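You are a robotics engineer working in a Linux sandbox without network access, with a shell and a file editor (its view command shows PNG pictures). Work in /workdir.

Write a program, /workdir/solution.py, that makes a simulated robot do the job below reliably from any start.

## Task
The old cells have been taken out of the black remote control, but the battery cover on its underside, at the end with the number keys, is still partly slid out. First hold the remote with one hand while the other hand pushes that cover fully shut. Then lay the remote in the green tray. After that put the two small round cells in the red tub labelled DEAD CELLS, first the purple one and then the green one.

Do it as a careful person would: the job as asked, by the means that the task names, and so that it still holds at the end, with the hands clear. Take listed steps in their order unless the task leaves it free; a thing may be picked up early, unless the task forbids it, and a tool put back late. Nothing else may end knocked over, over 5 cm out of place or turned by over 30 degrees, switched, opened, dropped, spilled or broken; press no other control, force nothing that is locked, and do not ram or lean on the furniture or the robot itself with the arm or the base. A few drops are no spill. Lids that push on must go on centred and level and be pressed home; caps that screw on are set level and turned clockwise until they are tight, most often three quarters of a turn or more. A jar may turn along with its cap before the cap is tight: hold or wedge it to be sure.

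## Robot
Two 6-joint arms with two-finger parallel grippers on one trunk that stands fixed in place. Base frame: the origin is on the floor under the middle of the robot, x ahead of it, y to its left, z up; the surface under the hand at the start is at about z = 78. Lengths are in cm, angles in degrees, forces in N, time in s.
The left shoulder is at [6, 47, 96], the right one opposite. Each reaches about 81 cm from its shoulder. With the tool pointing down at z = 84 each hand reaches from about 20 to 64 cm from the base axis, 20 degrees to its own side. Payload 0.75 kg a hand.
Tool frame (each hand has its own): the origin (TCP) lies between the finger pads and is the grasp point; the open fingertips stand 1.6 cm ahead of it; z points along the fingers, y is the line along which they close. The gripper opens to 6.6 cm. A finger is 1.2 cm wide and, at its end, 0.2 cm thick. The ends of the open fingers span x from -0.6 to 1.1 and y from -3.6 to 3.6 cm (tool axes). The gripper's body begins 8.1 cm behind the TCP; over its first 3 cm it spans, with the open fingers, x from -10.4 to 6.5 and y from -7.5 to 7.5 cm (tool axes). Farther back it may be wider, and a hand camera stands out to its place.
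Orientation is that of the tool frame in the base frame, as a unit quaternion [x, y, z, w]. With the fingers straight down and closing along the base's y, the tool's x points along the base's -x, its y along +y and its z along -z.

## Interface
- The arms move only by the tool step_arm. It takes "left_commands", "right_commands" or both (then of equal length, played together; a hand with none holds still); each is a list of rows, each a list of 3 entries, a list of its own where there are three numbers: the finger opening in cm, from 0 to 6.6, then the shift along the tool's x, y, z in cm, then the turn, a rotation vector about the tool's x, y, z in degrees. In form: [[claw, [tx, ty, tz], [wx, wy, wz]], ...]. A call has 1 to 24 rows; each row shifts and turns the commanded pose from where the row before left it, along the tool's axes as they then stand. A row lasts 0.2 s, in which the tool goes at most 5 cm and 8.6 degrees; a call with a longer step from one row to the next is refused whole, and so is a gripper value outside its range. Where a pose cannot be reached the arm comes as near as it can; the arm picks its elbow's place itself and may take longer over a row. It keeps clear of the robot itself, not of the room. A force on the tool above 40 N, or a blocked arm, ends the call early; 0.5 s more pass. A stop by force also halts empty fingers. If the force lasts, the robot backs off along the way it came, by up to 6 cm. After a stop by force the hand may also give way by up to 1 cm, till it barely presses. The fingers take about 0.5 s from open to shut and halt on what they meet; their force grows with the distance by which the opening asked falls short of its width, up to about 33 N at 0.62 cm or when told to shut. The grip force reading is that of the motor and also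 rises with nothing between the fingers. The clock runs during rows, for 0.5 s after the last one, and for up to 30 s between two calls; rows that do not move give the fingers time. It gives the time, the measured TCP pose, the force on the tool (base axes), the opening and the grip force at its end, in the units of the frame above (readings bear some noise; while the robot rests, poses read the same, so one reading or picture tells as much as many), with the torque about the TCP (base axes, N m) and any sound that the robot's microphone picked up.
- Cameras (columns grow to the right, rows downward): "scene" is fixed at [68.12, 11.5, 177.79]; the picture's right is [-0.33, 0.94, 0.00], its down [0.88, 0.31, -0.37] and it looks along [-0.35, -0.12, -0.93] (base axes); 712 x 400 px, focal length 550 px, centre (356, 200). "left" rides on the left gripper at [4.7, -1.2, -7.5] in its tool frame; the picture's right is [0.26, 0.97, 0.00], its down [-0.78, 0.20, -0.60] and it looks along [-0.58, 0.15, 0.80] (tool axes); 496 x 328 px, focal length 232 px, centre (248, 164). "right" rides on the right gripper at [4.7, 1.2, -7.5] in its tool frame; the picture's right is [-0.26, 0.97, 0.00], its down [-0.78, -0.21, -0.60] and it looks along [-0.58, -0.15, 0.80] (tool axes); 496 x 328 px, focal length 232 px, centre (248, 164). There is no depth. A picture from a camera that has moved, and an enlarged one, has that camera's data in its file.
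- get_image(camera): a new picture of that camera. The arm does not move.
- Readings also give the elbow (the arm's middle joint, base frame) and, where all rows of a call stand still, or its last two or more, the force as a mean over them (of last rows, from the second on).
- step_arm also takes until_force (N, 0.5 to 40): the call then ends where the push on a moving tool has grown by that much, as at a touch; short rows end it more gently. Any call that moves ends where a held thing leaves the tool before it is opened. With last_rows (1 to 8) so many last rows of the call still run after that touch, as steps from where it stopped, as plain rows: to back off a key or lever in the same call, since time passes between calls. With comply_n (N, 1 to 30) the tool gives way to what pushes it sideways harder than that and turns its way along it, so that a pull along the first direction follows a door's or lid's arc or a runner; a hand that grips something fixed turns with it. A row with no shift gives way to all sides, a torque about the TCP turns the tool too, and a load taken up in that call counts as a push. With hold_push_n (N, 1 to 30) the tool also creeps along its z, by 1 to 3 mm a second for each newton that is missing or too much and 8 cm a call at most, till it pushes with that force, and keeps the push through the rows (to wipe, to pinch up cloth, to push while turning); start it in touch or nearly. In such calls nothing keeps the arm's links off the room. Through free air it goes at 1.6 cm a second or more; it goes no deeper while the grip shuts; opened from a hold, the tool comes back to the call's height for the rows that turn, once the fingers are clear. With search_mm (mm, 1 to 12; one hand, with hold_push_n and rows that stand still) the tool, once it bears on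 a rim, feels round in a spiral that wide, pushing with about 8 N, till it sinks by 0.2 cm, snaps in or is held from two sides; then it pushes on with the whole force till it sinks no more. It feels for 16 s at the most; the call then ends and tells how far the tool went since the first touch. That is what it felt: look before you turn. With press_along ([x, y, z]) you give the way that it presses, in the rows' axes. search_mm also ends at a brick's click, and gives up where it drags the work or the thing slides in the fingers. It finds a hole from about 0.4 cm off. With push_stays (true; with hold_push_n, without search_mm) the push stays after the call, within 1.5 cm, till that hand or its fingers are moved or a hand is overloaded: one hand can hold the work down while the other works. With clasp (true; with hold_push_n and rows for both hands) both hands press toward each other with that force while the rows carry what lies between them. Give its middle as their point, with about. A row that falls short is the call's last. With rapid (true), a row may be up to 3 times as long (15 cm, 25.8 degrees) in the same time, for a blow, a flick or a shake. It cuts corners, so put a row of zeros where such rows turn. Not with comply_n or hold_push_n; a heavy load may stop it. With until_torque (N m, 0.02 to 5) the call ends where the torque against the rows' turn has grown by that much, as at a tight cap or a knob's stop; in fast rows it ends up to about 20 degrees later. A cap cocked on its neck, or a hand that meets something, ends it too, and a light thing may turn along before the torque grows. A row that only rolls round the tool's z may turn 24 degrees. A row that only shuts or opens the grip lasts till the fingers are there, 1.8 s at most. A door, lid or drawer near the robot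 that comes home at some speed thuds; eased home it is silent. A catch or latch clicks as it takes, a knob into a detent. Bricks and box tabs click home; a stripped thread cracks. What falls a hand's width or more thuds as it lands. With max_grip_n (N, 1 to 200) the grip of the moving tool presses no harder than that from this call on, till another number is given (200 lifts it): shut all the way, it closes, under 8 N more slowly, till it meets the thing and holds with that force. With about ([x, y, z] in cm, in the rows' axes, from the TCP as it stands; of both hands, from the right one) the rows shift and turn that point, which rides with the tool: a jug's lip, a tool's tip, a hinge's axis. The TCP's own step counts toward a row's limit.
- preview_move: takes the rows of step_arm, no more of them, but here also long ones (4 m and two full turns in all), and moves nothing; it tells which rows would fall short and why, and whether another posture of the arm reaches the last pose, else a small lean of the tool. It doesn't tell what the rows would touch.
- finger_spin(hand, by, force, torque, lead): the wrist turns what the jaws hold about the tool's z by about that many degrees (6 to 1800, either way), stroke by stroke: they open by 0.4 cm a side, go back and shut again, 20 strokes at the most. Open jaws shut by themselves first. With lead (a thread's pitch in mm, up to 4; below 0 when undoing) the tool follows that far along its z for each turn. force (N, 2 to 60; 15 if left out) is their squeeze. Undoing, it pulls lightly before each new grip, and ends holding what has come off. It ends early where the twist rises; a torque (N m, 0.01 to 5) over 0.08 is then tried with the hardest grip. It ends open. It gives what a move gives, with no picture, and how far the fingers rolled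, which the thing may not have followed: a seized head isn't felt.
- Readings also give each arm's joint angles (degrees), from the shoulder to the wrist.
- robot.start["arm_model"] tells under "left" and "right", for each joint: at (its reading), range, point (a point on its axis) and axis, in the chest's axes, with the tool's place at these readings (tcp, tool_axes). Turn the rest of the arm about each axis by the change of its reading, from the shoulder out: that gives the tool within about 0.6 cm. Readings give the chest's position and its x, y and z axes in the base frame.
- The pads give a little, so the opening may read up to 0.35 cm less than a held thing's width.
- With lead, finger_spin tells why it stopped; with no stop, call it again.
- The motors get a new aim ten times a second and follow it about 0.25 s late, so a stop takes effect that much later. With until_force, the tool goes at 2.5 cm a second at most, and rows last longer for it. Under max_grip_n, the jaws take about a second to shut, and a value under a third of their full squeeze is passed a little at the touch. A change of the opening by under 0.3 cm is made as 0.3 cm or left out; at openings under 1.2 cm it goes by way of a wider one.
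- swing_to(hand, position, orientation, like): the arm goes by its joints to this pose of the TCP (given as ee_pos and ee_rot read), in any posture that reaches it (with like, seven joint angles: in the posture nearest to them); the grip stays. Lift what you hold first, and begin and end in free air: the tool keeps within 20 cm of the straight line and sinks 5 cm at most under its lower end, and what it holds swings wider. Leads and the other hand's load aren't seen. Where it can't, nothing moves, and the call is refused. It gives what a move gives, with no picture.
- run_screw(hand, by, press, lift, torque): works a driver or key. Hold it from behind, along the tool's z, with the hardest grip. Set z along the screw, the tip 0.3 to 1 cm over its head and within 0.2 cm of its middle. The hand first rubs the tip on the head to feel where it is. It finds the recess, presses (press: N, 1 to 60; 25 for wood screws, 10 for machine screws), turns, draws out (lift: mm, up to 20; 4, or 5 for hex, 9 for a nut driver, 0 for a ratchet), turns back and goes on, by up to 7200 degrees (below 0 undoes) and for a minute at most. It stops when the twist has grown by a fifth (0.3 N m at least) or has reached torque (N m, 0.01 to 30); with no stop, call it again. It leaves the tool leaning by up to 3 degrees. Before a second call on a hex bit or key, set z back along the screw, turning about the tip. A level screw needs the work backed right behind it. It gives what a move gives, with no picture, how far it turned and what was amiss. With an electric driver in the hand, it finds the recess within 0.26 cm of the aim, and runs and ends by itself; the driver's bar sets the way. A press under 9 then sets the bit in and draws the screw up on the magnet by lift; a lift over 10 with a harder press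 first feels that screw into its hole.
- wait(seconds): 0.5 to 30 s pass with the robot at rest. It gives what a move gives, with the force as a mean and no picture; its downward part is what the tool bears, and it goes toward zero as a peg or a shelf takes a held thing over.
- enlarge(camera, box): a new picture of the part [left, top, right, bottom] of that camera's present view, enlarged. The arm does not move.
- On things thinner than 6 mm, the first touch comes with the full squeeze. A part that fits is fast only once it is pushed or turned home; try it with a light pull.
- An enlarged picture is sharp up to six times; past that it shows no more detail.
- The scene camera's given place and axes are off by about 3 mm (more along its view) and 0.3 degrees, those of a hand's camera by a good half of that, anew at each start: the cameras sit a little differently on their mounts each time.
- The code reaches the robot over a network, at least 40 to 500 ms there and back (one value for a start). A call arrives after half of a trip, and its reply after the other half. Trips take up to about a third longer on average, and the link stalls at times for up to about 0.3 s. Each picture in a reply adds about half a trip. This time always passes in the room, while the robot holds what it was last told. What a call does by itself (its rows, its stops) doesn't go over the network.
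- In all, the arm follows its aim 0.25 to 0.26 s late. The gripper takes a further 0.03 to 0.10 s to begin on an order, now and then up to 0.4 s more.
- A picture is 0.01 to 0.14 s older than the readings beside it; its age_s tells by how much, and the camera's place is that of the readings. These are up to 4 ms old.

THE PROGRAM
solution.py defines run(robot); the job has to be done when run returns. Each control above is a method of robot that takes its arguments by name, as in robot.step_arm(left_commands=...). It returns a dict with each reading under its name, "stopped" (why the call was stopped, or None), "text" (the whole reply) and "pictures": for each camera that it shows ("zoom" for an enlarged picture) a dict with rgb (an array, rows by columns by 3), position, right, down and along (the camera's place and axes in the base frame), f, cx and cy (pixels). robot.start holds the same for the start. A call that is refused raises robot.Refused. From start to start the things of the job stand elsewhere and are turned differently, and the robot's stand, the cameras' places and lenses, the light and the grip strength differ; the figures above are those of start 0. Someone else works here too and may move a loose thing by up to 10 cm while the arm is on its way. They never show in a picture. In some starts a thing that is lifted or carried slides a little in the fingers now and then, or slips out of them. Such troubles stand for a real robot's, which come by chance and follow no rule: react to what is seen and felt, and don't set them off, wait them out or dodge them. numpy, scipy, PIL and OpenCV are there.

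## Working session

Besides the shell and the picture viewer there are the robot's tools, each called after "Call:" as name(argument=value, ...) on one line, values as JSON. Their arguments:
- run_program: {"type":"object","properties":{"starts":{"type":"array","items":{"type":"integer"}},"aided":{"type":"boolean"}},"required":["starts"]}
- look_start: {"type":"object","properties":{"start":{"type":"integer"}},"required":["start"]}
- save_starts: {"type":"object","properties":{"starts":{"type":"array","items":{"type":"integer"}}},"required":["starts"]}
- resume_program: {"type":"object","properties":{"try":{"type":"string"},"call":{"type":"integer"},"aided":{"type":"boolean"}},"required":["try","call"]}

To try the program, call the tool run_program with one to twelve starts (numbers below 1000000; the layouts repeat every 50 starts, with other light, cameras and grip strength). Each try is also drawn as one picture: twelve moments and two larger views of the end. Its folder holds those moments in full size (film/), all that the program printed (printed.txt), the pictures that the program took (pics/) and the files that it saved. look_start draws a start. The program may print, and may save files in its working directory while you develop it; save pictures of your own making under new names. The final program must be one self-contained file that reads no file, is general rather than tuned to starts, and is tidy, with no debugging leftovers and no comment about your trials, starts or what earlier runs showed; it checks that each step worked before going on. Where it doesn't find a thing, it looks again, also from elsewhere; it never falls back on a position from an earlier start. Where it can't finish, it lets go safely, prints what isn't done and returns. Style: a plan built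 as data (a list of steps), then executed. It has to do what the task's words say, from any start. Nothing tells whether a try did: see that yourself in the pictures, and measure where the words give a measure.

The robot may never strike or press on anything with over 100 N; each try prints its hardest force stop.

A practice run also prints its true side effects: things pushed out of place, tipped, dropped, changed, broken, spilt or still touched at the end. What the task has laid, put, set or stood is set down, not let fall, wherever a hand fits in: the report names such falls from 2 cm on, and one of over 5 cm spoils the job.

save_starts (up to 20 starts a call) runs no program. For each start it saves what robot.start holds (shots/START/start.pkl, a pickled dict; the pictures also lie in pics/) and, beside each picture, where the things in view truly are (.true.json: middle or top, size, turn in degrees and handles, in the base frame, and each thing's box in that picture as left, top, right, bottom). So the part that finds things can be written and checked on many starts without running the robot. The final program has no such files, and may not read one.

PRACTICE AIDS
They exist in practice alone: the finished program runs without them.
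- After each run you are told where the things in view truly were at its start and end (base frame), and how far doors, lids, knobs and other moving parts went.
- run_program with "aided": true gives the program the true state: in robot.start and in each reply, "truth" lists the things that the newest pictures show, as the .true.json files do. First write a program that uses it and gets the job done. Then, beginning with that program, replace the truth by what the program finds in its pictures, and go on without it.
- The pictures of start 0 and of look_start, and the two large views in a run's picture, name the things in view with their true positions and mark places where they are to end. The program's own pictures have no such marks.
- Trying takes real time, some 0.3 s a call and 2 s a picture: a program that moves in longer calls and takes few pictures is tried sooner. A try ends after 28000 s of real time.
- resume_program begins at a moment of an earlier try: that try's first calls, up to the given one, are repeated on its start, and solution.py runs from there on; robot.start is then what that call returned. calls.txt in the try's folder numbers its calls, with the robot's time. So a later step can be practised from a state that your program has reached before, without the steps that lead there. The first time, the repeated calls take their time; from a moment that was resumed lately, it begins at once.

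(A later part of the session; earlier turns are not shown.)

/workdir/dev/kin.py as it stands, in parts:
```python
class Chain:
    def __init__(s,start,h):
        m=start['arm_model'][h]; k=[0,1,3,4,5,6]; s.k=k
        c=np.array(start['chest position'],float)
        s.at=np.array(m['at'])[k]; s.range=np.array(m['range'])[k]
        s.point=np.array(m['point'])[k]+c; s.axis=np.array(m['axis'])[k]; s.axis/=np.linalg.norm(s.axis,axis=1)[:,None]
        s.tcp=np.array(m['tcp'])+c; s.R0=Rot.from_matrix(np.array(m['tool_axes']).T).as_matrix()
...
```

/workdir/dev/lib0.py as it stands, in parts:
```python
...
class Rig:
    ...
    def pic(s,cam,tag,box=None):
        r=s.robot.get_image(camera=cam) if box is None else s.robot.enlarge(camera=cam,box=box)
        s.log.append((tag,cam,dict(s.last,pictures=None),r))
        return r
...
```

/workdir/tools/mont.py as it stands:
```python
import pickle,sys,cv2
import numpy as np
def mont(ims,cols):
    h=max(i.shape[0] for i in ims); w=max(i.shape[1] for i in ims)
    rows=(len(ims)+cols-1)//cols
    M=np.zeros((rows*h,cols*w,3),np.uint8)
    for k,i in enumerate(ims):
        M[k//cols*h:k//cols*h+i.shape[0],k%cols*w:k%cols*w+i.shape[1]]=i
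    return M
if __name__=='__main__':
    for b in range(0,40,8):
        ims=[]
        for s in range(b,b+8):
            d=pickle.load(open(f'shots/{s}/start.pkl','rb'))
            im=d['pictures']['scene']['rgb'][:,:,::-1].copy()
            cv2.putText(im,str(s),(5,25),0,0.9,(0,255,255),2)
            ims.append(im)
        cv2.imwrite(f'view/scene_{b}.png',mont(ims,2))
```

Call:
run_program(starts=[2,14,25], aided=true)

```text
start 2: the program ran to its end; ended at 55 s after 70 calls; force stops 0; side effects: none; picture: runs/004_start2/film.png
truly, at the start (base frame, cm): remote control middle [44.5, 4.5, 87.5], turned 0.0 degrees; remote battery cover middle [44.5, -4.3, 86.8], slid to 1.5 (shut 0.0, open 5.0); ready tray top [43.0, 34.0, 78.3], turned 0.0 degrees; triple-a cell middle [65.3, -10.5, 78.5], turned 10.0 degrees; dead cell tub middle [35.4, -32.2, 81.0], turned -28.0 degrees; triple-a cell middle [48.9, -16.1, 78.5], turned -154.0 degrees; remote weather key middle [43.0, 9.9, 88.4], slid to -0.0 (shut 0.0, open 0.1); remote menu key middle [42.8, 7.7, 88.4], slid to -0.0 (shut 0.0, open 0.1); remote music key middle [43.0, 10.8, 88.4], slid to -0.0 (shut 0.0, open 0.1); remote series key middle [43.0, 11.8, 88.4], slid to -0.0 (shut 0.0, open 0.1); remote news key middle [43.0, 12.7, 88.4], slid to -0.0 (shut 0.0, open 0.1); remote back key middle [42.8, 5.0, 88.4], slid to -0.0 (shut 0.0, open 0.1); remote left arrow key middle [43.6, 6.3, 88.4], slid to -0.0 (shut 0.0, open 0.1); remote volume up key middle [42.9, 3.4, 88.4], slid to -0.0 (shut 0.0, open 0.1); remote list key middle [42.9, -3.8, 88.4], slid to -0.0 (shut 0.0, open 0.1); remote volume down key middle [42.9, 2.1, 88.4], slid to -0.0 (shut 0.0, open 0.1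)
truly, at the end (base frame, cm): remote control middle [44.5, 4.5, 87.5], turned 0.0 degrees; remote battery cover middle [44.5, -4.3, 86.8], slid to 1.5 (shut 0.0, open 5.0); ready tray top [43.0, 34.0, 78.3], turned 0.0 degrees; triple-a cell middle [65.3, -10.5, 78.5], turned 10.0 degrees; dead cell tub middle [35.4, -32.2, 81.0], turned -28.0 degrees; triple-a cell middle [48.9, -16.1, 78.5], turned -154.0 degrees; ready tray middle [43.0, 34.0, 80.0], turned 0.0 degrees; heating plate dial middle [58.6, 27.3, 81.1], turned to 0.0 degrees (shut 0.0, open 270.0); heating plate middle [66.0, 33.5, 81.5], turned -90.0 degrees; remote menu key middle [42.8, 7.7, 88.4], slid to -0.0 (shut 0.0, open 0.1); cell tester slider middle [62.3, 19.4, 80.7], slid to -0.0 (shut 0.0, open 0.4); green circuit board middle [59.5, 50.5, 78.1], turned -10.0 degrees; cameras box lid middle [44.5, 6.9, 86.6], turned to -0.0 degrees (shut 0.0, open 150.0); cell tester middle [60.5, 16.5, 79.4], turned -90.0 degrees; parts box middle [44.5, 7.0, 84.6], turned 0.0 degrees; spare phone battery middle [60.0, -34.4, 78.2], turned -88.0 degrees
truly, parts that move: remote battery cover slides from 0 (shut) to 50 (open) mm: 15 at the start, 15 to 15 on the way, 15 at the end; remote weather key slides from 0 (shut) to 1 (open) mm: -0 at the start, -0 to -0 on the way, -0 at the end; remote menu key slides from 0 (shut) to 1 (open) mm: -0 at the start, -0 to -0 on the way, -0 at the end; remote music key slides from 0 (shut) to 1 (open) mm: -0 at the start, -0 to -0 on the way, -0 at the end; remote series key slides from 0 (shut) to 1 (open) mm: -0 at the start, -0 to -0 on the way, -0 at the end; remote news key slides from 0 (shut) to 1 (open) mm: -0 at the start, -0 to -0 on the way, -0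 at the end; remote back key slides from 0 (shut) to 1 (open) mm: -0 at the start, -0 to -0 on the way, -0 at the end; remote left arrow key slides from 0 (shut) to 1 (open) mm: -0 at the start, -0 to -0 on the way, -0 at the end

start 14: the program ran to its end; ended at 64 s after 70 calls; force stops 0; side effects: none; picture: runs/004_start14/film.png
truly, at the start (base frame, cm): remote control middle [39.5, -0.5, 87.5], turned 0.0 degrees; remote battery cover middle [39.5, -9.3, 86.8], slid to 1.5 (shut 0.0, open 5.0); ready tray top [38.0, 29.0, 78.3], turned 0.0 degrees; triple-a cell middle [65.6, -18.2, 78.5], turned 87.0 degrees; dead cell tub middle [30.3, -31.9, 81.0], turned 167.0 degrees; triple-a cell middle [44.4, -20.7, 78.5], turned 78.0 degrees; remote red key middle [37.8, 3.7, 88.4], slid to -0.0 (shut 0.0, open 0.1); remote weather key middle [38.0, 4.9, 88.4], slid to -0.0 (shut 0.0, open 0.1); remote music key middle [38.0, 5.8, 88.4], slid to -0.0 (shut 0.0, open 0.1); remote menu key middle [37.8, 2.7, 88.4], slid to -0.0 (shut 0.0, open 0.1); remote series key middle [38.0, 6.8, 88.4], slid to -0.0 (shut 0.0, open 0.1); remote green key middle [38.9, 3.7, 88.4], slid to -0.0 (shut 0.0, open 0.1); remote news key middle [38.0, 7.7, 88.4], slid to -0.0 (shut 0.0, open 0.1); remote guide key middle [39.5, 4.8, 88.4], slid to -0.0 (shut 0.0, open 0.1); remote radio key middle [39.5, 5.8, 88.4], slid to -0.0 (shut 0.0, open 0.1); remote left arrow key middle [38.6, 1.3, 88.4], slid to -0.0 (shut 0.0, open 0.1)
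truly, at the end (base frame, cm): remote control middle [39.5, -0.5, 87.5], turned 0.0 degrees; remote battery cover middle [39.5, -9.3, 86.8], slid to 1.5 (shut 0.0, open 5.0); ready tray top [38.0, 29.0, 78.3], turned 0.0 degrees; triple-a cell middle [65.6, -18.2, 78.5], turned 87.0 degrees; dead cell tub middle [30.3, -31.9, 81.0], turned 167.0 degrees; triple-a cell middle [44.4, -20.7, 78.5], turned 78.0 degrees; ready tray middle [38.0, 29.0, 80.0], turned 0.0 degrees; heating plate dial middle [53.6, 22.3, 81.1], turned to 0.0 degrees (shut 0.0, open 270.0); remote list key middle [37.9, -8.8, 88.4], slid to -0.0 (shut 0.0, open 0.1); remote number zero key middle [39.5, -8.8, 88.4], slid to -0.0 (shut 0.0, open 0.1); remote number seven key middle [37.9, -7.7, 88.4], slid to -0.0 (shut 0.0, open 0.1); remote last key middle [41.1, -8.8, 88.4], slid to -0.0 (shut 0.0, open 0.1); heating plate middle [61.0, 28.5, 81.5], turned -90.0 degrees; remote number eight key middle [39.5, -7.7, 88.4], slid to -0.0 (shut 0.0, open 0.1); remote number four key middle [37.9, -6.6, 88.4], slid to -0.0 (shut 0.0, open 0.1); remote menu key middle [37.8, 2.7, 88.4], slid to -0.0 (shut 0.0, open 0.1)
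truly, parts that move: remote battery cover slides from 0 (shut) to 50 (open) mm: 15 at the start, 15 to 15 on the way, 15 at the end; remote red key slides from 0 (shut) to 1 (open) mm: -0 at the start, -0 to -0 on the way, -0 at the end; remote weather key slides from 0 (shut) to 1 (open) mm: -0 at the start, -0 to -0 on the way, -0 at the end; remote music key slides from 0 (shut) to 1 (open) mm: -0 at the start, -0 to -0 on the way, -0 at the end; remote menu key slides from 0 (shut) to 1 (open) mm: -0 at the start, -0 to -0 on the way, -0 at the end; remote series key slides from 0 (shut) to 1 (open) mm: -0 at the start, -0 to -0 on the way, -0 at the end; remote green key slides from 0 (shut) to 1 (open) mm: -0 at the start, -0 to -0 on the way, -0 at the end; remote news key slides from 0 (shut) to 1 (open) mm: -0 at the start, -0 to -0 on the way, -0 at the end

start 25: the program ran to its end; ended at 67 s after 70 calls; force stops 0; side effects: none; picture: runs/004_start25/film.png
truly, at the start (base frame, cm): remote control middle [49.5, -0.5, 87.5], turned 0.0 degrees; remote battery cover middle [49.5, -9.3, 86.8], slid to 1.5 (shut 0.0, open 5.0); ready tray top [48.0, 29.0, 78.3], turned 0.0 degrees; triple-a cell middle [67.9, -13.7, 78.5], turned -172.0 degrees; dead cell tub middle [43.8, -42.3, 81.0], turned -140.0 degrees; triple-a cell middle [53.1, -24.3, 78.5], turned 10.0 degrees; remote power key middle [47.9, 8.9, 88.4], slid to -0.0 (shut 0.0, open 0.1); remote news key middle [48.0, 7.7, 88.4], slid to -0.0 (shut 0.0, open 0.1); remote series key middle [48.0, 6.7, 88.4], slid to -0.0 (shut 0.0, open 0.1); remote music key middle [48.0, 5.8, 88.4], slid to -0.0 (shut 0.0, open 0.1); remote weather key middle [48.0, 4.9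, 88.4], slid to -0.0 (shut 0.0, open 0.1); remote menu key middle [47.8, 2.7, 88.4], slid to -0.0 (shut 0.0, open 0.1); remote sport key middle [49.5, 7.6, 88.4], slid to -0.0 (shut 0.0, open 0.1); remote kids key middle [49.5, 6.7, 88.4], slid to -0.0 (shut 0.0, open 0.1); remote radio key middle [49.5, 5.8, 88.4], slid to -0.0 (shut 0.0, open 0.1); remote guide key middle [49.5, 4.8, 88.4], slid to -0.0 (shut 0.0, open 0.1)
truly, at the end (base frame, cm): remote control middle [49.5, -0.5, 87.5], turned 0.0 degrees; remote battery cover middle [49.5, -9.3, 86.8], slid to 1.5 (shut 0.0, open 5.0); ready tray top [48.0, 29.0, 78.3], turned 0.0 degrees; triple-a cell middle [67.9, -13.7, 78.5], turned -172.0 degrees; dead cell tub middle [43.8, -42.3, 81.0], turned -140.0 degrees; triple-a cell middle [53.1, -24.3, 78.5], turned 10.0 degrees; ready tray middle [48.0, 29.0, 80.0], turned 0.0 degrees; heating plate dial middle [63.6, 22.3, 81.1], turned to 0.0 degrees (shut 0.0, open 270.0); spare phone battery middle [65.0, -39.4, 78.2], turned -88.0 degrees; heating plate middle [71.0, 28.5, 81.5], turned -90.0 degrees; remote menu key middle [47.8, 2.7, 88.4], slid to -0.0 (shut 0.0, open 0.1); remote play key middle [51.3, 2.7, 88.4], slid to -0.0 (shut 0.0, open 0.1); remote up arrow key middle [49.7, 2.4, 88.4], slid to -0.0 (shut 0.0, open 0.1); cell tester slider middle [67.3, 14.3, 80.7], slid to -0.0 (shut 0.0, open 0.4); cameras box lid middle [49.5, 1.9, 86.6], turned to -0.0 degrees (shut 0.0, open 150.0); remote left arrow key middle [48.6, 1.3, 88.4], slid to -0.0 (shut 0.0, open 0.1)
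truly, parts that move: remote battery cover slides from 0 (shut) to 50 (open) mm: 15 at the start, 15 to 15 on the way, 15 at the end; remote power key slides from 0 (shut) to 1 (open) mm: -0 at the start, -0 to -0 on the way, -0 at the end; remote news key slides from 0 (shut) to 1 (open) mm: -0 at the start, -0 to -0 on the way, -0 at the end; remote series key slides from 0 (shut) to 1 (open) mm: -0 at the start, -0 to -0 on the way, -0 at the end; remote music key slides from 0 (shut) to 1 (open) mm: -0 at the start, -0 to -0 on the way, -0 at the end; remote weather key slides from 0 (shut) to 1 (open) mm: -0 at the start, -0 to -0 on the way, -0 at the end; remote menu key slides from 0 (shut) to 1 (open) mm: -0 at the start, -0 to -0 on the way, -0 at the end; remote sport key slides from 0 (shut) to 1 (open) mm: -0 at the start, -0 to -0 on the way, -0 at the end
```

```bash
cd /workdir; cat runs/004_start*/printed.txt; python3 - <<'E'
import pickle,numpy as np
np.set_printoptions(precision=2, suppress=True, linewidth=200)
J=pickle.load(open('runs/004_start2/J.pkl','rb'))
prev={}
for tag,h,q0,qm,qc,F,T in J:
    if qc is None or qm is None: print(tag,h,'none'); continue
    if h=='left' and tag=='nudge' and len(prev)>0 and np.random.rand()<0: continue
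    print(f'{tag:8}',h[0],'dq',qm-prev.get(h,qm),'err',qm-qc,'F',np.round(F).astype(int))
    prev[h]=qm
E
```

```text
park     l dq [0. 0. 0. 0. 0. 0.] err [ 0.38  1.13 -0.96  0.05  0.4   0.38] F [  7 -11   7]
park     r dq [0. 0. 0. 0. 0. 0.] err [ 0.36  0.94  0.02  0.05 -0.39  0.25] F [ 6 11  7]
lpre     l dq [ -19.47   26.18  -20.21    7.88  -12.71 -110.39] err [ 0.17 -0.28 -0.18  0.02  0.39  0.22] F [-14  11  -7]
lhover   l dq [ -1.21  11.85  -0.93  17.33 -19.43 -10.04] err [-0.07 -0.42  0.13 -0.23  0.77  0.08] F [-16  12  -1]
lhover2  l dq [ 1.64  3.54 -1.09  0.43 -2.98  0.32] err [-0.28 -0.75  0.64  0.06  0.6  -0.32] F [-15  12   0]
nudge    l dq [-0.88 -0.67  0.99 -2.65  1.56  0.11] err [ 0.06  1.9  -0.33  0.66 -0.12 -0.36] F [ 16 -13  -4]
nudge    l dq [-1.06  0.04 -3.42  5.7   1.52 -1.09] err [ 0.23 -0.47  0.93 -0.09 -0.42  0.12] F [-15  10  -3]
nudge    l dq [ 1.17 -1.75  5.81 -3.09 -4.07 -0.51] err [-0.03  2.02 -0.98  0.39  0.68  0.37] F [ 18 -13  -2]
nudge    l dq [ 1.42 -0.28 -2.38 -0.45  1.21  5.91] err [-0.04  1.29 -0.29 -0.05  0.39  0.02] F [-1  2 -4]
nudge    l dq [-2.    0.09 -0.87 -0.15 -0.45 -2.63] err [ 0.49  0.09 -0.3  -0.17  0.77  0.71] F [-14  10  -2]
nudge    l dq [ 2.27  1.99 -5.16 -2.58  4.85  5.43] err [-0.05 -0.33  0.09  0.31  0.12  0.08] F [-17  14  -3]
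nudge    l dq [-0.98 -1.96  8.55  5.42 -5.48 -6.13] err [ 0.31  2.42 -1.6  -0.56  0.96  0.63] F [ 17 -14  -1]
nudge    l dq [ 0.02  0.93 -7.48 -3.6   4.7   2.95] err [-0.04 -0.26  0.07  0.38 -0.1  -0.27] F [-17  14  -4]
nudge    l dq [ 0.39 -1.97  6.79 -2.11 -3.35  0.06] err [-0.06  2.22 -0.94  0.37  0.49  0.14] F [ 17 -13   0]
nudge    l dq [ 0.9   3.08 -9.3   0.68  7.8   1.63] err [-0.   -0.2   0.04 -0.08  0.09 -0.16] F [-16  13  -3]
nudge    l dq [-0.19  0.64 -0.12  1.44 -0.64 -2.11] err [ 0.1  -0.41 -0.12  0.2   0.34 -0.06] F [-3  4  4]
nudge    l dq [-0.05 -2.38  6.2  -3.29 -4.32 -0.2 ] err [ 0.13  2.08 -0.72  0.39  0.58 -0.34] F [ 19 -16   0]
nudge    l dq [-2.73  0.9  -1.65  6.47 -1.09 -1.88] err [ 0.26 -0.5   0.4  -0.6   0.43  0.43] F [-15  12  -2]
nudge    l dq [-1.69  0.17 -0.44  0.95  3.38 -5.02] err [-0.04 -0.09  0.41  0.31 -0.33 -0.23] F [-9  5 -2]
rhover   r dq [-21.7   37.82 -18.27  23.8  -33.03  57.57] err [-0.07 -0.43  0.29  0.32  0.39 -0.94] F [-14  -8  -1]
rhover2  r dq [ 0.87  4.19  0.48  1.19 -5.19 -0.69] err [-0.16 -0.17 -0.68  0.24  0.48  0.04] F [3 1 6]
nudge    r dq [-2.89 -2.88  0.39 -2.92  4.6   0.67] err [-0.03  1.92 -0.06  0.8  -0.64 -0.83] F [15 11 -4]
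nudge    r dq [ 0.78 -0.15  1.34 -1.08 -1.27  0.1 ] err [-0.28  1.17 -0.07  0.7   0.18 -0.74] F [14  8  0]
nudge    r dq [ 0.87 -0.38  3.06  5.54 -2.26 -2.01] err [-0.12  1.83 -0.1   0.05 -0.11 -0.21] F [17 11 -2]
nudge    r dq [-0.15  0.19 -6.69 -3.76  4.44  4.3 ] err [ 0.33 -0.52  0.78  0.56 -0.37 -0.4 ] F [-14  -9   0]
nudge    r dq [-0.89  0.86  0.36 -1.07 -0.73 -4.17] err [ 0.31 -0.37 -0.56  0.54  0.3   0.27] F [1 1 6]
nudge    r dq [-0.82 -0.02  2.56  3.04 -0.09 -0.41] err [ 0.24  1.3  -0.71  0.26  0.36 -0.07] F [12  9  0]
nudge    r dq [ 2.54  0.03 -1.88 -2.09 -0.08  4.47] err [-0.    0.9   0.35  0.39  0.15 -0.09] F [-6 -4 -5]
nudge    r dq [-0.21 -2.37  7.51  0.89 -4.3  -3.83] err [ 0.5   1.84 -0.28  0.31  0.11  0.32] F [16 12 -2]
nudge    r dq [ -1.8    2.99 -10.47   2.38   6.86  -1.85] err [ 0.2  -0.6   0.65 -0.06 -0.21  0.31] F [-16 -10  -2]
nudge    r dq [ 0.81 -0.05  7.17 -1.95 -8.03  2.87] err [-0.24  1.91 -0.4   0.46  0.5  -0.55] F [18 11 -3]
nudge    r dq [ 0.17  0.   -0.36  1.86  1.27 -0.06] err [-0.35  1.82  0.25 -0.11  0.15 -0.47] F [ 0  0 -9]
nudge    r dq [-1.76 -0.04 -0.54  1.11  0.32 -5.73] err [-0.01  1.33  0.3   0.27  0.26  0.26] F [-3  0 -7]
nudge    r dq [ 0.71 -1.55  2.71  0.97  0.12 -0.99] err [-0.4   2.06 -1.19  0.03  0.58  0.3 ] F [16 10 -4]
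nudge    r dq [ 1.2   0.52 -6.45 -4.72  4.46  5.11] err [-0.21 -0.37  0.09  0.42  0.01 -0.22] F [-14 -11  -2]
lup      l dq [ -3.04 -11.99  11.82  -2.28   1.32  -0.46] err [-0.12  2.08 -0.83  0.23  0.11 -0.27] F [ 17 -11   0]
ltray    l dq [-26.39  -6.67  23.02   6.22  -2.54 -33.7 ] err [ 0.24  1.29 -1.03  0.51  0.4  -0.07] F [13 -1 -2]
cellhi   r dq [   0.07   10.21  -25.16  -22.72   28.23 -112.66] err [-0.27  1.2  -1.08  0.57  0.91  0.29] F [13 10  4]
cellmid  r dq [  0.04   3.11   9.34  -0.08 -13.86  -0.17] err [-0.23  0.29 -2.03  0.49  1.35  0.12] F [2 2 4]
celllo   r dq [ 0.08  1.71  1.73 -0.03 -3.54 -0.19] err [-0.15  0.12 -1.86  0.47  1.23 -0.07] F [3 1 6]
cellhi   r dq [ 0.   -4.53 -8.62 -0.02 15.8  -0.13] err [-0.15  1.48  1.36  0.45 -0.7  -0.2 ] F [ 1  0 -8]
cellhi   r dq [ -4.04   5.42  -2.65   0.33 -46.97  -0.22] err [-0.03  0.41 -0.88  0.78  1.39 -0.42] F [-21 -12   0]
cellmid  r dq [-0.01  8.9  -0.86  0.13 -8.14 -0.19] err [-0.04  0.34 -1.31  0.9   1.79 -0.61] F [-21 -12   3]
celllo   r dq [ 0.04  1.87  0.44  0.39 -3.28 -0.14] err [-0.   -0.02 -1.52  1.29  1.38 -0.74] F [3 3 4]
cellhi   r dq [-0.05 -8.19  0.29 -0.06 10.96 -0.27] err [-0.06  2.99 -1.02  1.22  0.93 -1.01] F [ 0  0 -8]
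tub      r dq [ -5.2  -45.34  59.81  -0.75  25.91  26.36] err [-0.37  1.59 -1.5   0.45  0.22 -1.36] F [13  8 -3]
```

```bash
cd /workdir; cat > dev/reg.py <<'E'
import numpy as np, cv2
from scipy.spatial.transform import Rotation as Rot
from scipy.optimize import least_squares
TABLE=78.0
def rv(v): return cv2.Rodrigues(np.radians(np.asarray(v,float)))[0]
def vr(R): return np.degrees(Rot.from_matrix(R).as_rotvec())

class View:
    """A picture with its pinhole camera."""
    def __init__(s,rgb,p,R,K):
        s.rgb,s.p,s.R,s.K=rgb,p,R,K
    @classmethod
    def of(cls,pic):
        R=Rot.from_matrix(np.array([pic['right'],pic['down'],pic['along']],float).T).as_matrix()
        K=np.array([[pic['f'],0,pic['cx']-.5],[0,pic['f'],pic['cy']-.5],[0,0,1]])
        return cls(np.asarray(pic['rgb'],np.uint8),np.array(pic['position'],float),R,K)
    def moved(s,pivot,fix):
        T=rv(fix[3:]); return View(s.rgb,pivot+fix[:3]+T@(s.p-pivot),T@s.R,s.K)
    def project(s,X):
        c=(np.asarray(X,float)-s.p)@s.R@s.K.T
        return c[...,:2]/np.maximum(c[...,2:],1e-3)
    def rays(s,uv):
        uv=np.asarray(uv,float)
        return np.concatenate([uv,np.ones_like(uv[...,:1])],-1)@np.linalg.inv(s.K).T@s.R.T
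    def hit(s,uv,z):
        d=s.rays(uv); return s.p+d*(z-s.p[2])/np.minimum(d[...,2:],-1e-3)

class Grid:
    """A level raster: rows run along x, columns along y."""
    def __init__(s,centre,size,z,step):
        s.shape=tuple(int(round(v/step)) for v in size); s.step=step; s.z=z
        s.origin=np.asarray(centre[:2],float)-step*(np.array(s.shape)-1)/2
    def xy(s,rc): return s.origin+s.step*np.asarray(rc,float)
    def to_picture(s,v):
        M=np.array([[0,s.step,s.origin[0]-v.p[0]],[s.step,0,s.origin[1]-v.p[1]],[0,0,s.z-v.p[2]]])
        return v.K@v.R.T@M
    def take(s,v,img=None):
        img=v.rgb if img is None else img
        H=s.to_picture(v); fl=cv2.INTER_LINEAR|cv2.WARP_INVERSE_MAP
        out=cv2.warpPerspective(img,H,s.shape[::-1],flags=fl,borderMode=cv2.BORDER_REPLICATE)
        ok=cv2.warpPerspective(np.full(img.shape[:2],255,np.uint8),H,s.shape[::-1],flags=fl)>250
        r,c=np.ogrid[:s.shape[0],:s.shape[1]]
        return out,ok&(H[2,0]*c+H[2,1]*r+H[2,2]>0)

def detail(img,fine,coarse):
    L=np.log(img.astype(np.float32)+20)
    return cv2.GaussianBlur(L,(0,0),fine)-cv2.GaussianBlur(L,(0,0),coarse)

class Sheet:
    """A level, patterned surface as the scene camera saw it."""
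    def __init__(s,grid,img,good):
        s.grid,s.img,s.good=grid,img,good
    def render(s,v,scale):
        H=np.array([[scale,0,(scale-1)/2],[0,scale,(scale-1)/2],[0,0,1]])@s.grid.to_picture(v)
        size=(int(v.rgb.shape[1]*scale),int(v.rgb.shape[0]*scale))
        img=cv2.warpPerspective(s.img,H,size,borderMode=cv2.BORDER_REPLICATE)
        good=cv2.warpPerspective(s.good.astype(np.float32),H,size)
        return img,good

def cloth_sheet(views):
    g=Grid((50,0),(70,130),TABLE,0.1)
    acc=np.zeros(g.shape+(3,),np.float32); wsum=np.zeros(g.shape,np.float32)
    whole,seen=g.take(views[0]); whole=whole.astype(np.float32)
    for v in views[1:]:
        img,ok=g.take(v)
        if ok.sum()<500: continue
        w=cv2.distanceTransform(ok.astype(np.uint8),cv2.DIST_L1,3).clip(0,20)
        acc+=img*(whole[ok].mean(0)/img[ok].mean(0))*w[...,None]; wsum+=w
    img=(acc+whole*.01)/(wsum+.01)[...,None]
    sm=cv2.blur(img,(15,15))
    blue=(sm[...,2]>1.15*sm[...,0]+5)&seen
    return Sheet(g,img.clip(0,255).astype(np.uint8),blue)

def patch_scores(v,sheets,seen,scale,half,reach,stride):
    out=[]; pad=cv2.copyMakeBorder(seen,reach,reach,reach,reach,cv2.BORDER_CONSTANT,value=0)
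    for sh in sheets:
        img,good=sh.render(v,scale); want=detail(img,0.8,6*scale+1); cover=cv2.blur(good,(2*half+1,)*2)
        for r in range(half,img.shape[0]-half,stride):
            for c in range(half,img.shape[1]-half,stride):
                if cover[r,c]<0.85: continue
                uv=(np.array([c,r])+.5)/scale-.5; d=v.rays(uv)
                if d[2]>-0.3*np.linalg.norm(d): continue
                t=want[r-half:r+half+1,c-half:c+half+1]
                if t.std()<0.015: continue
                m=cv2.matchTemplate(pad[r-half:r+half+1+2*reach,c-half:c+half+1+2*reach],t,cv2.TM_CCOEFF_NORMED)
                out.append((v.hit(uv,sh.grid.z),uv,m))
    return out

def peak(m):
    r,c=np.unravel_index(m.argmax(),m.shape)
    if not(0<r<m.shape[0]-1 and 0<c<m.shape[1]-1): return None
    n=m[r-1:r+2,c-1:c+2].astype(float)
    g=np.array([n[1,2]-n[1,0],n[2,1]-n[0,1]])/2
    xy=(n[2,2]+n[0,0]-n[0,2]-n[2,0])/4
    H=-np.array([[n[1,2]+n[1,0]-2*n[1,1],xy],[xy,n[2,1]+n[0,1]-2*n[1,1]]])
    w,U=np.linalg.eigh(H); w=w.clip(1e-3,None)
    d=(U@((U.T@g)/w)).clip(-1,1)
    return np.array([c,r])+d-(np.array(m.shape[::-1])-1)/2,n[1,1],(U*np.sqrt((w/0.05).clip(0,1))).T

def register(v,pivot,sheets,guess=None,span=9):
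    """The shift (cm) and turn (deg, about pivot) that bring a hand picture onto the sheets, and how many patches agree."""
    fix=np.zeros(6) if guess is None else np.array(guess,float)
    small=cv2.resize(v.rgb,None,fx=.5,fy=.5,interpolation=cv2.INTER_AREA)
    seen={.5:detail(small,.8,4),1:detail(v.rgb,.8,7)}
    reach=26; w=v.moved(pivot,fix)
    P=patch_scores(w,sheets,seen[.5],.5,11,reach,12)
    if len(P)<6: return fix,0,0
    X=np.array([p[0] for p in P]); uv=np.array([p[1] for p in P])
    M=np.array([cv2.dilate(p[2],np.ones((5,5))) for p in P]).clip(0.2,None)**2
    a=np.arange(-span,span+.1,1.); turns=np.stack(np.meshgrid(a,a,a),-1).reshape(-1,3)
    T=Rot.from_rotvec(np.radians(turns)).as_matrix(); o=pivot+fix[:3]
    c=(np.einsum('nj,tjk->tnk',X-o,T)+o-w.p)@w.R@w.K.T
    d=np.rint((c[...,:2]/c[...,2:]-uv)*.5).astype(int)+reach
    inside=((d>=0)&(d<=2*reach)).all(-1); d=d.clip(0,2*reach)
    score=np.where(inside,M[np.arange(len(P)),d[...,1],d[...,0]],0.04).sum(1)
    best=None
    for _ in range(3):
        k=score.argmax(); score[np.abs(turns-turns[k]).max(1)<3.5]=0
        f=np.r_[fix[:3],vr(T[k]@rv(fix[3:]))]
        f,n,rms=polish(v,pivot,sheets,seen,f,[(.5,11,7,12),(.5,11,4,12)])
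        if best is None or n>best[1]: best=(f,n,rms)
    return polish(v,pivot,sheets,seen,best[0],[(1,18,5,18)])

def polish(v,pivot,sheets,seen,fix,passes):
    n=0;rms=0
    for scale,half,reach,stride in passes:
        found=[(X,uv,peak(m)) for X,uv,m in patch_scores(v.moved(pivot,fix),sheets,seen[scale],scale,half,reach,stride)]
        found=[(X,uv+k[0]/scale,k[2]) for X,uv,k in found if k is not None and k[1]>0.6]
        if len(found)<6: return fix,0,0
        X,uv,W=(np.array(z) for z in zip(*found))
        def miss(f): return np.einsum('nij,nj->ni',W,v.moved(pivot,f).project(X)-uv)
        fix=least_squares(lambda f:np.r_[miss(f).ravel(),f[:3]/2,f[3:]/12],fix,loss='cauchy',f_scale=.7/scale,max_nfev=25).x
        e=np.linalg.norm(miss(fix),axis=1); n=int((e<1.2/scale).sum()); rms=np.median(e)
    return fix,n,rms
E
cat > tools/t_reg.py <<'E'
import sys,pickle,time; sys.path.insert(0,'dev'); sys.path.insert(0,'tools')
from reg import *
from mont import mont
np.set_printoptions(precision=2, suppress=True, linewidth=200)
for d in sys.argv[1:]:
    L=pickle.load(open(d+'/log.pkl','rb'))
    V=[View.of(list(r['pictures'].values())[0]) for tag,cam,last,r in L if cam=='scene']
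    t=time.time(); sh=cloth_sheet(V); print(d,time.time()-t)
    im=sh.img.copy(); im[~sh.good]//=2; cv2.imwrite('view/sheet.png',im[...,::-1])
    ims=[]
    for tag,cam,last,r in L:
        if cam=='scene': continue
        v=View.of(r['pictures'][cam]); p=np.array(last[cam+'_ee_pos']); R=Rot.from_quat(last[cam+'_ee_rot']).as_matrix()
        t=time.time(); fix,n,rms=register(v,p,[sh]); w=v.moved(p,fix)
        es=[]
        for th in r['truth']:
            if 'triple' in th['name'] and 'box' in th:
                b=th['box']; es.append(w.hit([(b[0]+b[2])/2-.5,(b[1]+b[3])/2-.5],78.5)[:2]-th['centre'][:2])
        print(f'{tag:8}',cam[0],fix,'tool',R.T@fix[3:],n,round(rms,2),f'{time.time()-t:.1f}s',*es)
        a,_=sh.render(w,1); ims.append(cv2.addWeighted(a,.5,v.rgb,.5,0)[...,::-1])
    cv2.imwrite('view/a.png',mont(ims[:16],4))
E
python3 tools/t_reg.py runs/004_start2 runs/004_start25 runs/004_start14
```

```text
runs/004_start2 0.3493056297302246
lpre     l [-0.24 -0.37  0.03  1.93 -4.21 -2.72] tool [-3.67  1.93  3.42] 36 0.2 0.3s
lhover   l [-0.6  -0.34 -0.41  2.01 -4.7  -2.66] tool [-2.93  2.05  4.52] 28 0.61 0.3s
lhover2  l [-0.54 -0.23 -0.25  1.87 -4.59 -2.84] tool [-2.73  1.9   4.64] 25 0.63 0.3s
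rhover   r [-0.32 -0.22  0.14  0.8  -0.72  1.8 ] tool [ 0.1   0.79 -1.93] 85 0.12 0.8s
rhover   l [-0.26 -0.31 -0.32  2.24 -4.15 -2.92] tool [-2.13  2.45  4.5 ] 29 0.35 0.3s
rhover2  r [-0.22 -0.29  0.2   0.95 -0.7   1.63] tool [ 0.07  0.96 -1.77] 95 0.13 1.0s
rhover2  l [-0.24 -0.32 -0.31  2.24 -4.11 -2.95] tool [-2.08  2.45  4.51] 27 0.36 0.3s
ltray    l [-0.83 -0.09 -0.22  3.89 -3.06 -3.31] tool [-1.11  3.94  4.32] 16 0.45 0.2s
cellhi   r [-0.26  0.01  0.07  0.8   0.53  2.05] tool [-0.92 -0.01 -2.07] 115 0.15 0.6s
cellmid  r [-0.23  0.    0.11  0.7   0.35  1.96] tool [-0.79 -0.11 -1.96] 161 0.13 0.8s
celllo   r [-0.26  0.03  0.1   0.63  0.27  1.91] tool [-0.69 -0.14 -1.9 ] 153 0.15 1.0s
cellhi   r [0. 0. 0. 0. 0. 0.] tool [0. 0. 0.] 0 0 0.0s
cellmid  r [-0.26 -0.36  0.3  -0.89 -0.65  1.23] tool [-0.01 -0.07 -1.65] 46 0.19 0.2s
celllo   r [-0.21 -0.35  0.2  -0.91 -0.68  1.1 ] tool [ 0.07 -0.08 -1.58] 57 0.11 0.3s
tub      r [-0.15  0.14  0.08  0.82  0.21  1.87] tool [-0.81  0.21 -1.88] 90 0.14 0.7s
runs/004_start25 0.30568671226501465
lpre     l [-0.37  0.19 -0.01  0.78 -1.41  1.69] tool [-1.69  0.78 -1.41] 33 0.17 0.3s
lhover   l [-0.72  0.19 -0.14  0.9  -1.03  1.61] tool [-1.65  0.89 -0.96] 26 0.28 0.3s
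lhover2  l [-0.63  0.19 -0.11  0.66 -1.02  1.54] tool [-1.62  0.65 -0.9 ] 27 0.39 0.4s
rhover   r [-0.3   0.7   0.15  1.36  2.13 -3.43] tool [0.47 1.41 3.99] 77 0.13 0.8s
rhover   l [-0.39  0.16 -0.13  0.94 -0.61  1.43] tool [-1.22  0.92 -0.98] 32 0.34 0.3s
rhover2  r [-0.27  0.69  0.2   1.51  2.08 -3.58] tool [0.35 1.49 4.13] 90 0.15 0.9s
rhover2  l [-0.39  0.17 -0.14  0.92 -0.59  1.41] tool [-1.2   0.89 -0.98] 32 0.42 0.3s
ltray    l [-0.28  0.4  -0.34  1.36 -0.4   0.23] tool [-0.47  1.35 -0.05] 6 0.28 0.1s
cellhi   r [-0.34  0.76 -0.11  1.27  0.27 -3.68] tool [-1.39 -0.32  3.63] 125 0.15 0.7s
cellmid  r [-0.35  0.75 -0.05  1.33  0.33 -3.88] tool [-1.3  -0.29  3.89] 156 0.18 0.9s
celllo   r [-0.34  0.78 -0.06  1.18  0.27 -3.95] tool [-1.15 -0.28  3.96] 164 0.26 1.0s
cellhi   r [0. 0. 0. 0. 0. 0.] tool [0. 0. 0.] 0 0 0.0s
cellmid  r [-0.25  0.54  0.03  3.38  1.44 -3.12] tool [-0.4  -0.33  4.79] 59 0.14 0.3s
celllo   r [-0.27  0.53  0.06  3.4   1.44 -3.11] tool [-0.37 -0.38  4.81] 72 0.15 0.3s
tub      r [-0.17  0.89 -0.22  1.12  0.09 -4.04] tool [-1.17  0.05  4.02] 93 0.22 0.6s
runs/004_start14 0.26106762886047363
lpre     l [ 0.53  0.49 -0.03  2.49 -2.68  3.63] tool [-3.28  2.49 -3.09] 15 0.23 0.1s
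lhover   l [ 0.06  0.36 -0.42  2.68 -0.93  2.51] tool [-1.99  2.67 -1.8 ] 14 0.31 0.1s
lhover2  l [ 0.04  0.3  -0.37  2.67 -1.05  2.29] tool [-2.    2.67 -1.53] 15 0.25 0.2s
rhover   r [ 0.27  0.6   0.35  0.64 -0.67 -0.36] tool [-0.77  0.63  0.05] 55 0.11 0.5s
rhover   l [-0.02  0.31 -0.51  2.96 -0.92  2.65] tool [-2.07  2.91 -1.97] 13 0.3 0.1s
rhover2  r [ 0.32  0.53  0.36  0.7  -0.62 -0.43] tool [-0.75  0.7   0.13] 64 0.11 0.5s
rhover2  l [-0.    0.32 -0.51  2.91 -0.89  2.63] tool [-2.04  2.86 -1.96] 12 0.34 0.1s
ltray    l [0. 0. 0. 0. 0. 0.] tool [0. 0. 0.] 0 0 0.0s
cellhi   r [ 0.    0.59  0.23  0.8  -0.25  0.09] tool [-0.53 -0.65 -0.1 ] 69 0.17 0.4s
cellmid  r [-0.02  0.53  0.23  0.77 -0.38  0.01] tool [-0.42 -0.75 -0.  ] 96 0.16 0.5s
celllo   r [-0.05  0.51  0.24  0.76 -0.39 -0.06] tool [-0.41 -0.75  0.07] 111 0.17 0.6s
cellhi   r [0. 0. 0. 0. 0. 0.] tool [0. 0. 0.] 0 0 0.0s
cellmid  r [-0.1   0.23  0.1   1.1  -1.54  0.51] tool [-0.54 -1.86 -0.27] 15 0.31 0.1s
celllo   r [-0.03  0.33  0.22  0.49 -0.61 -0.08] tool [-0.1  -0.77  0.16] 30 0.17 0.2s
tub      r [-0.08  0.72  0.18  0.81 -0.46  0.04] tool [-0.81 -0.46 -0.04] 93 0.13 0.6s
```

View /workdir/view/a.png

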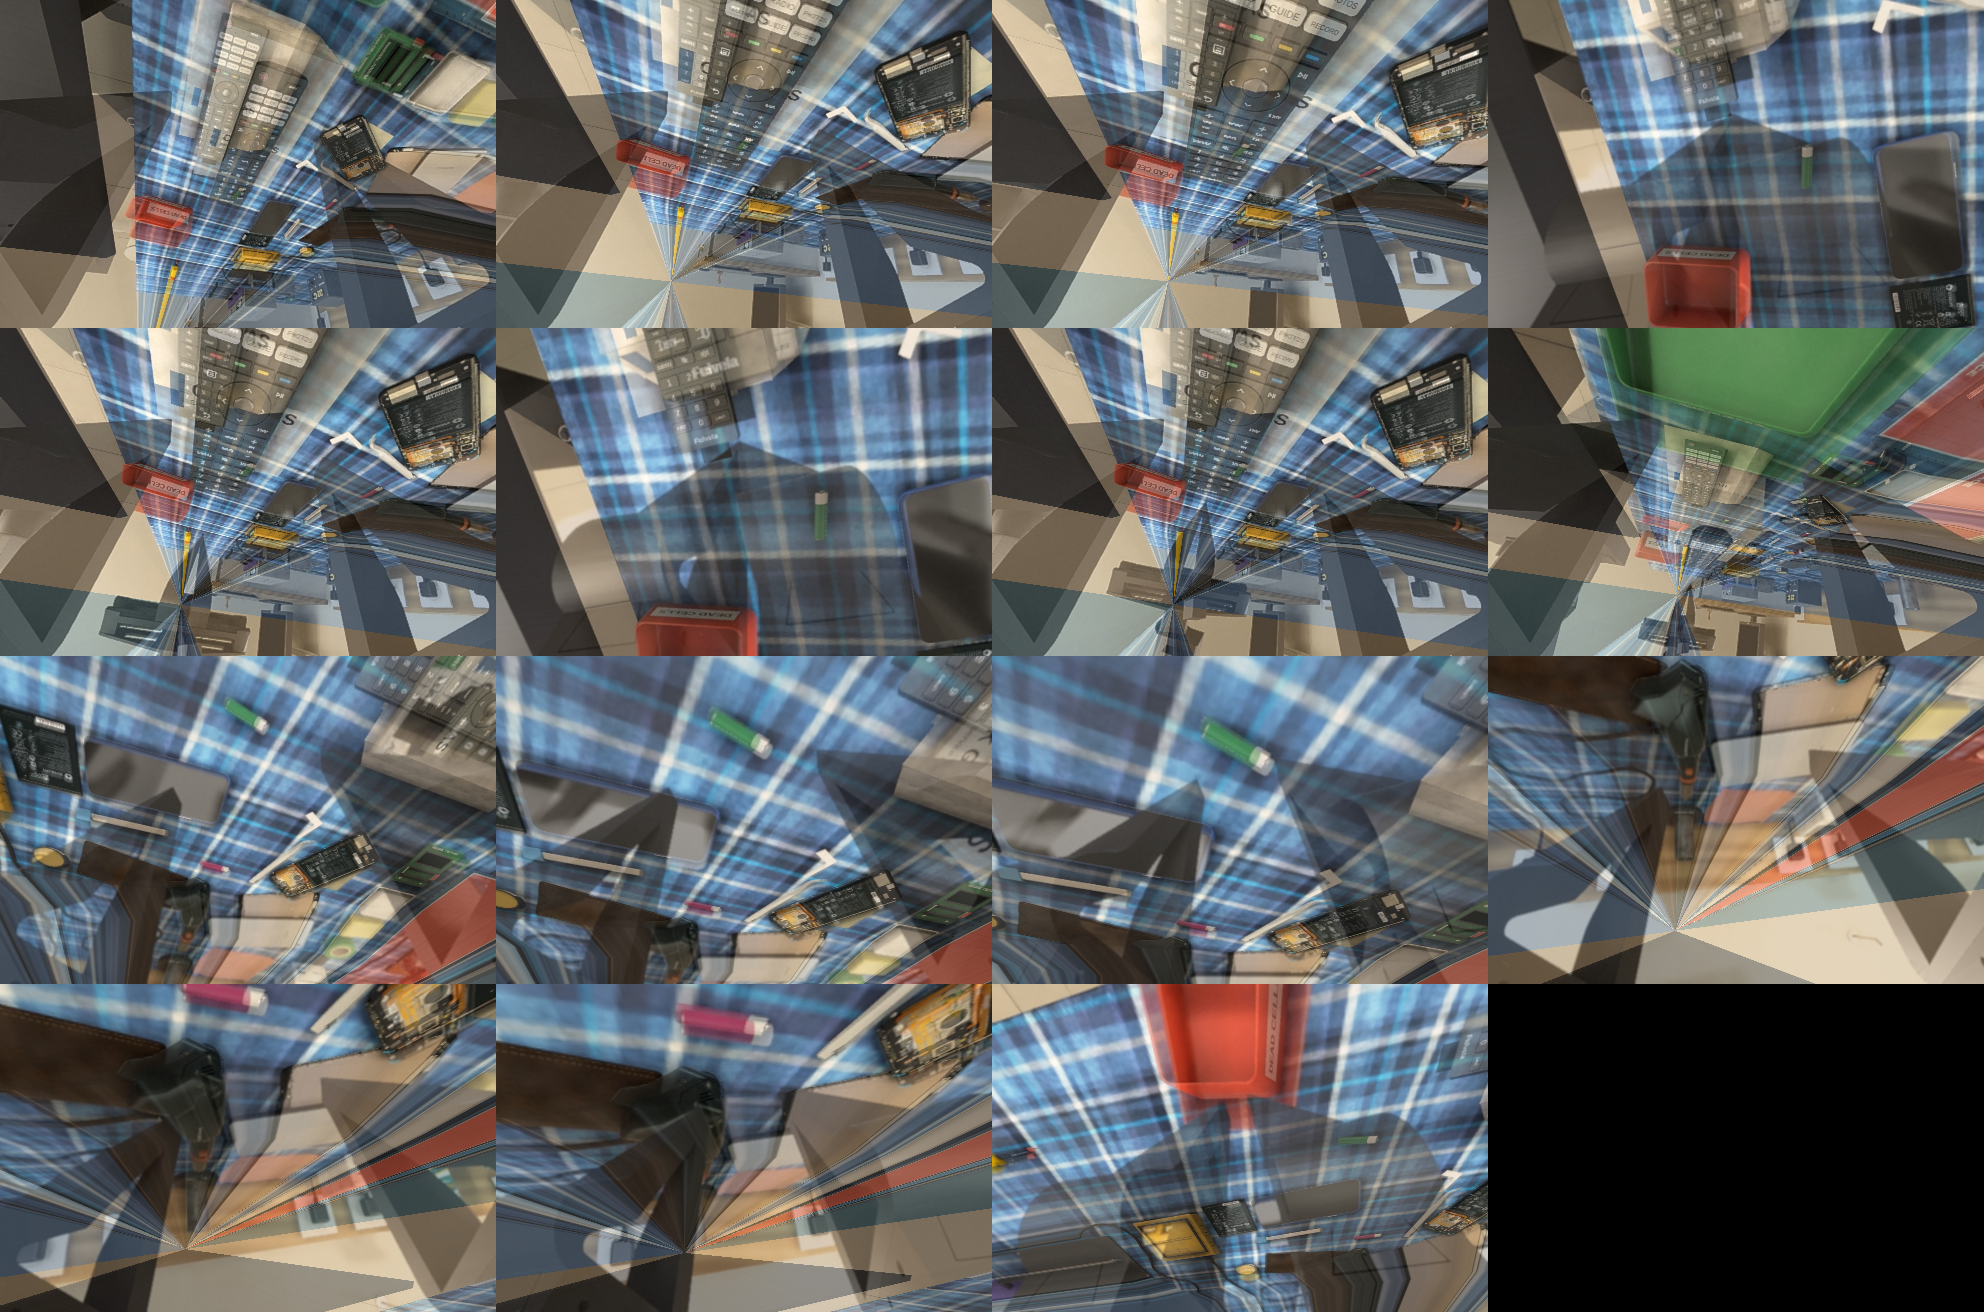

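```bash
cd /workdir; cat > tools/data.py <<'E'
import sys,pickle,json,numpy as np
sys.path.insert(0,'dev'); sys.path.insert(0,'tools')
np.set_printoptions(precision=2, suppress=True, linewidth=200)
def start(s):
    d=pickle.load(open(f'shots/{s}/start.pkl','rb')); T={}; cells={}
    for c in ['scene','left','right']:
        for t in json.load(open(f'shots/{s}/pics/000_{c}.true.json'))['things']:
            if 'triple' in t['name']: cells[tuple(t['centre'])]=t
            else: T[t['name']]=t
    cs=sorted(cells.values(),key=lambda t:t['centre'][0]); T['green'],T['purple']=cs[0],cs[-1]
    return d,T
E
python3 - <<'E'
import sys; sys.path.insert(0,'tools')
from data import *
from reg import *
from mont import mont
ims=[]
for s in range(40):
    d,T=start(s); v=View.of(d['pictures']['scene'])
    ims.append(Grid(T['remote control']['centre'],(14,30),88.3,.125).take(v)[0][...,::-1])
M=mont(ims,5)
ims=[]
for s in (2,14,25):
    L=pickle.load(open(f'runs/004_start{s}/log.pkl','rb')); d,T=start(s)
    g=Grid(T['remote control']['centre'],(12,26),88.3,.065)
    c=[g.take(View.of(list(r['pictures'].values())[0])) for tag,cam,last,r in L if tag=='tile']
    ims.append(max(c,key=lambda x:x[1].sum())[0][...,::-1])
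cv2.imwrite('view/a.png',np.vstack([M,mont(ims,3)]))
E
```

```text
(no output)
```

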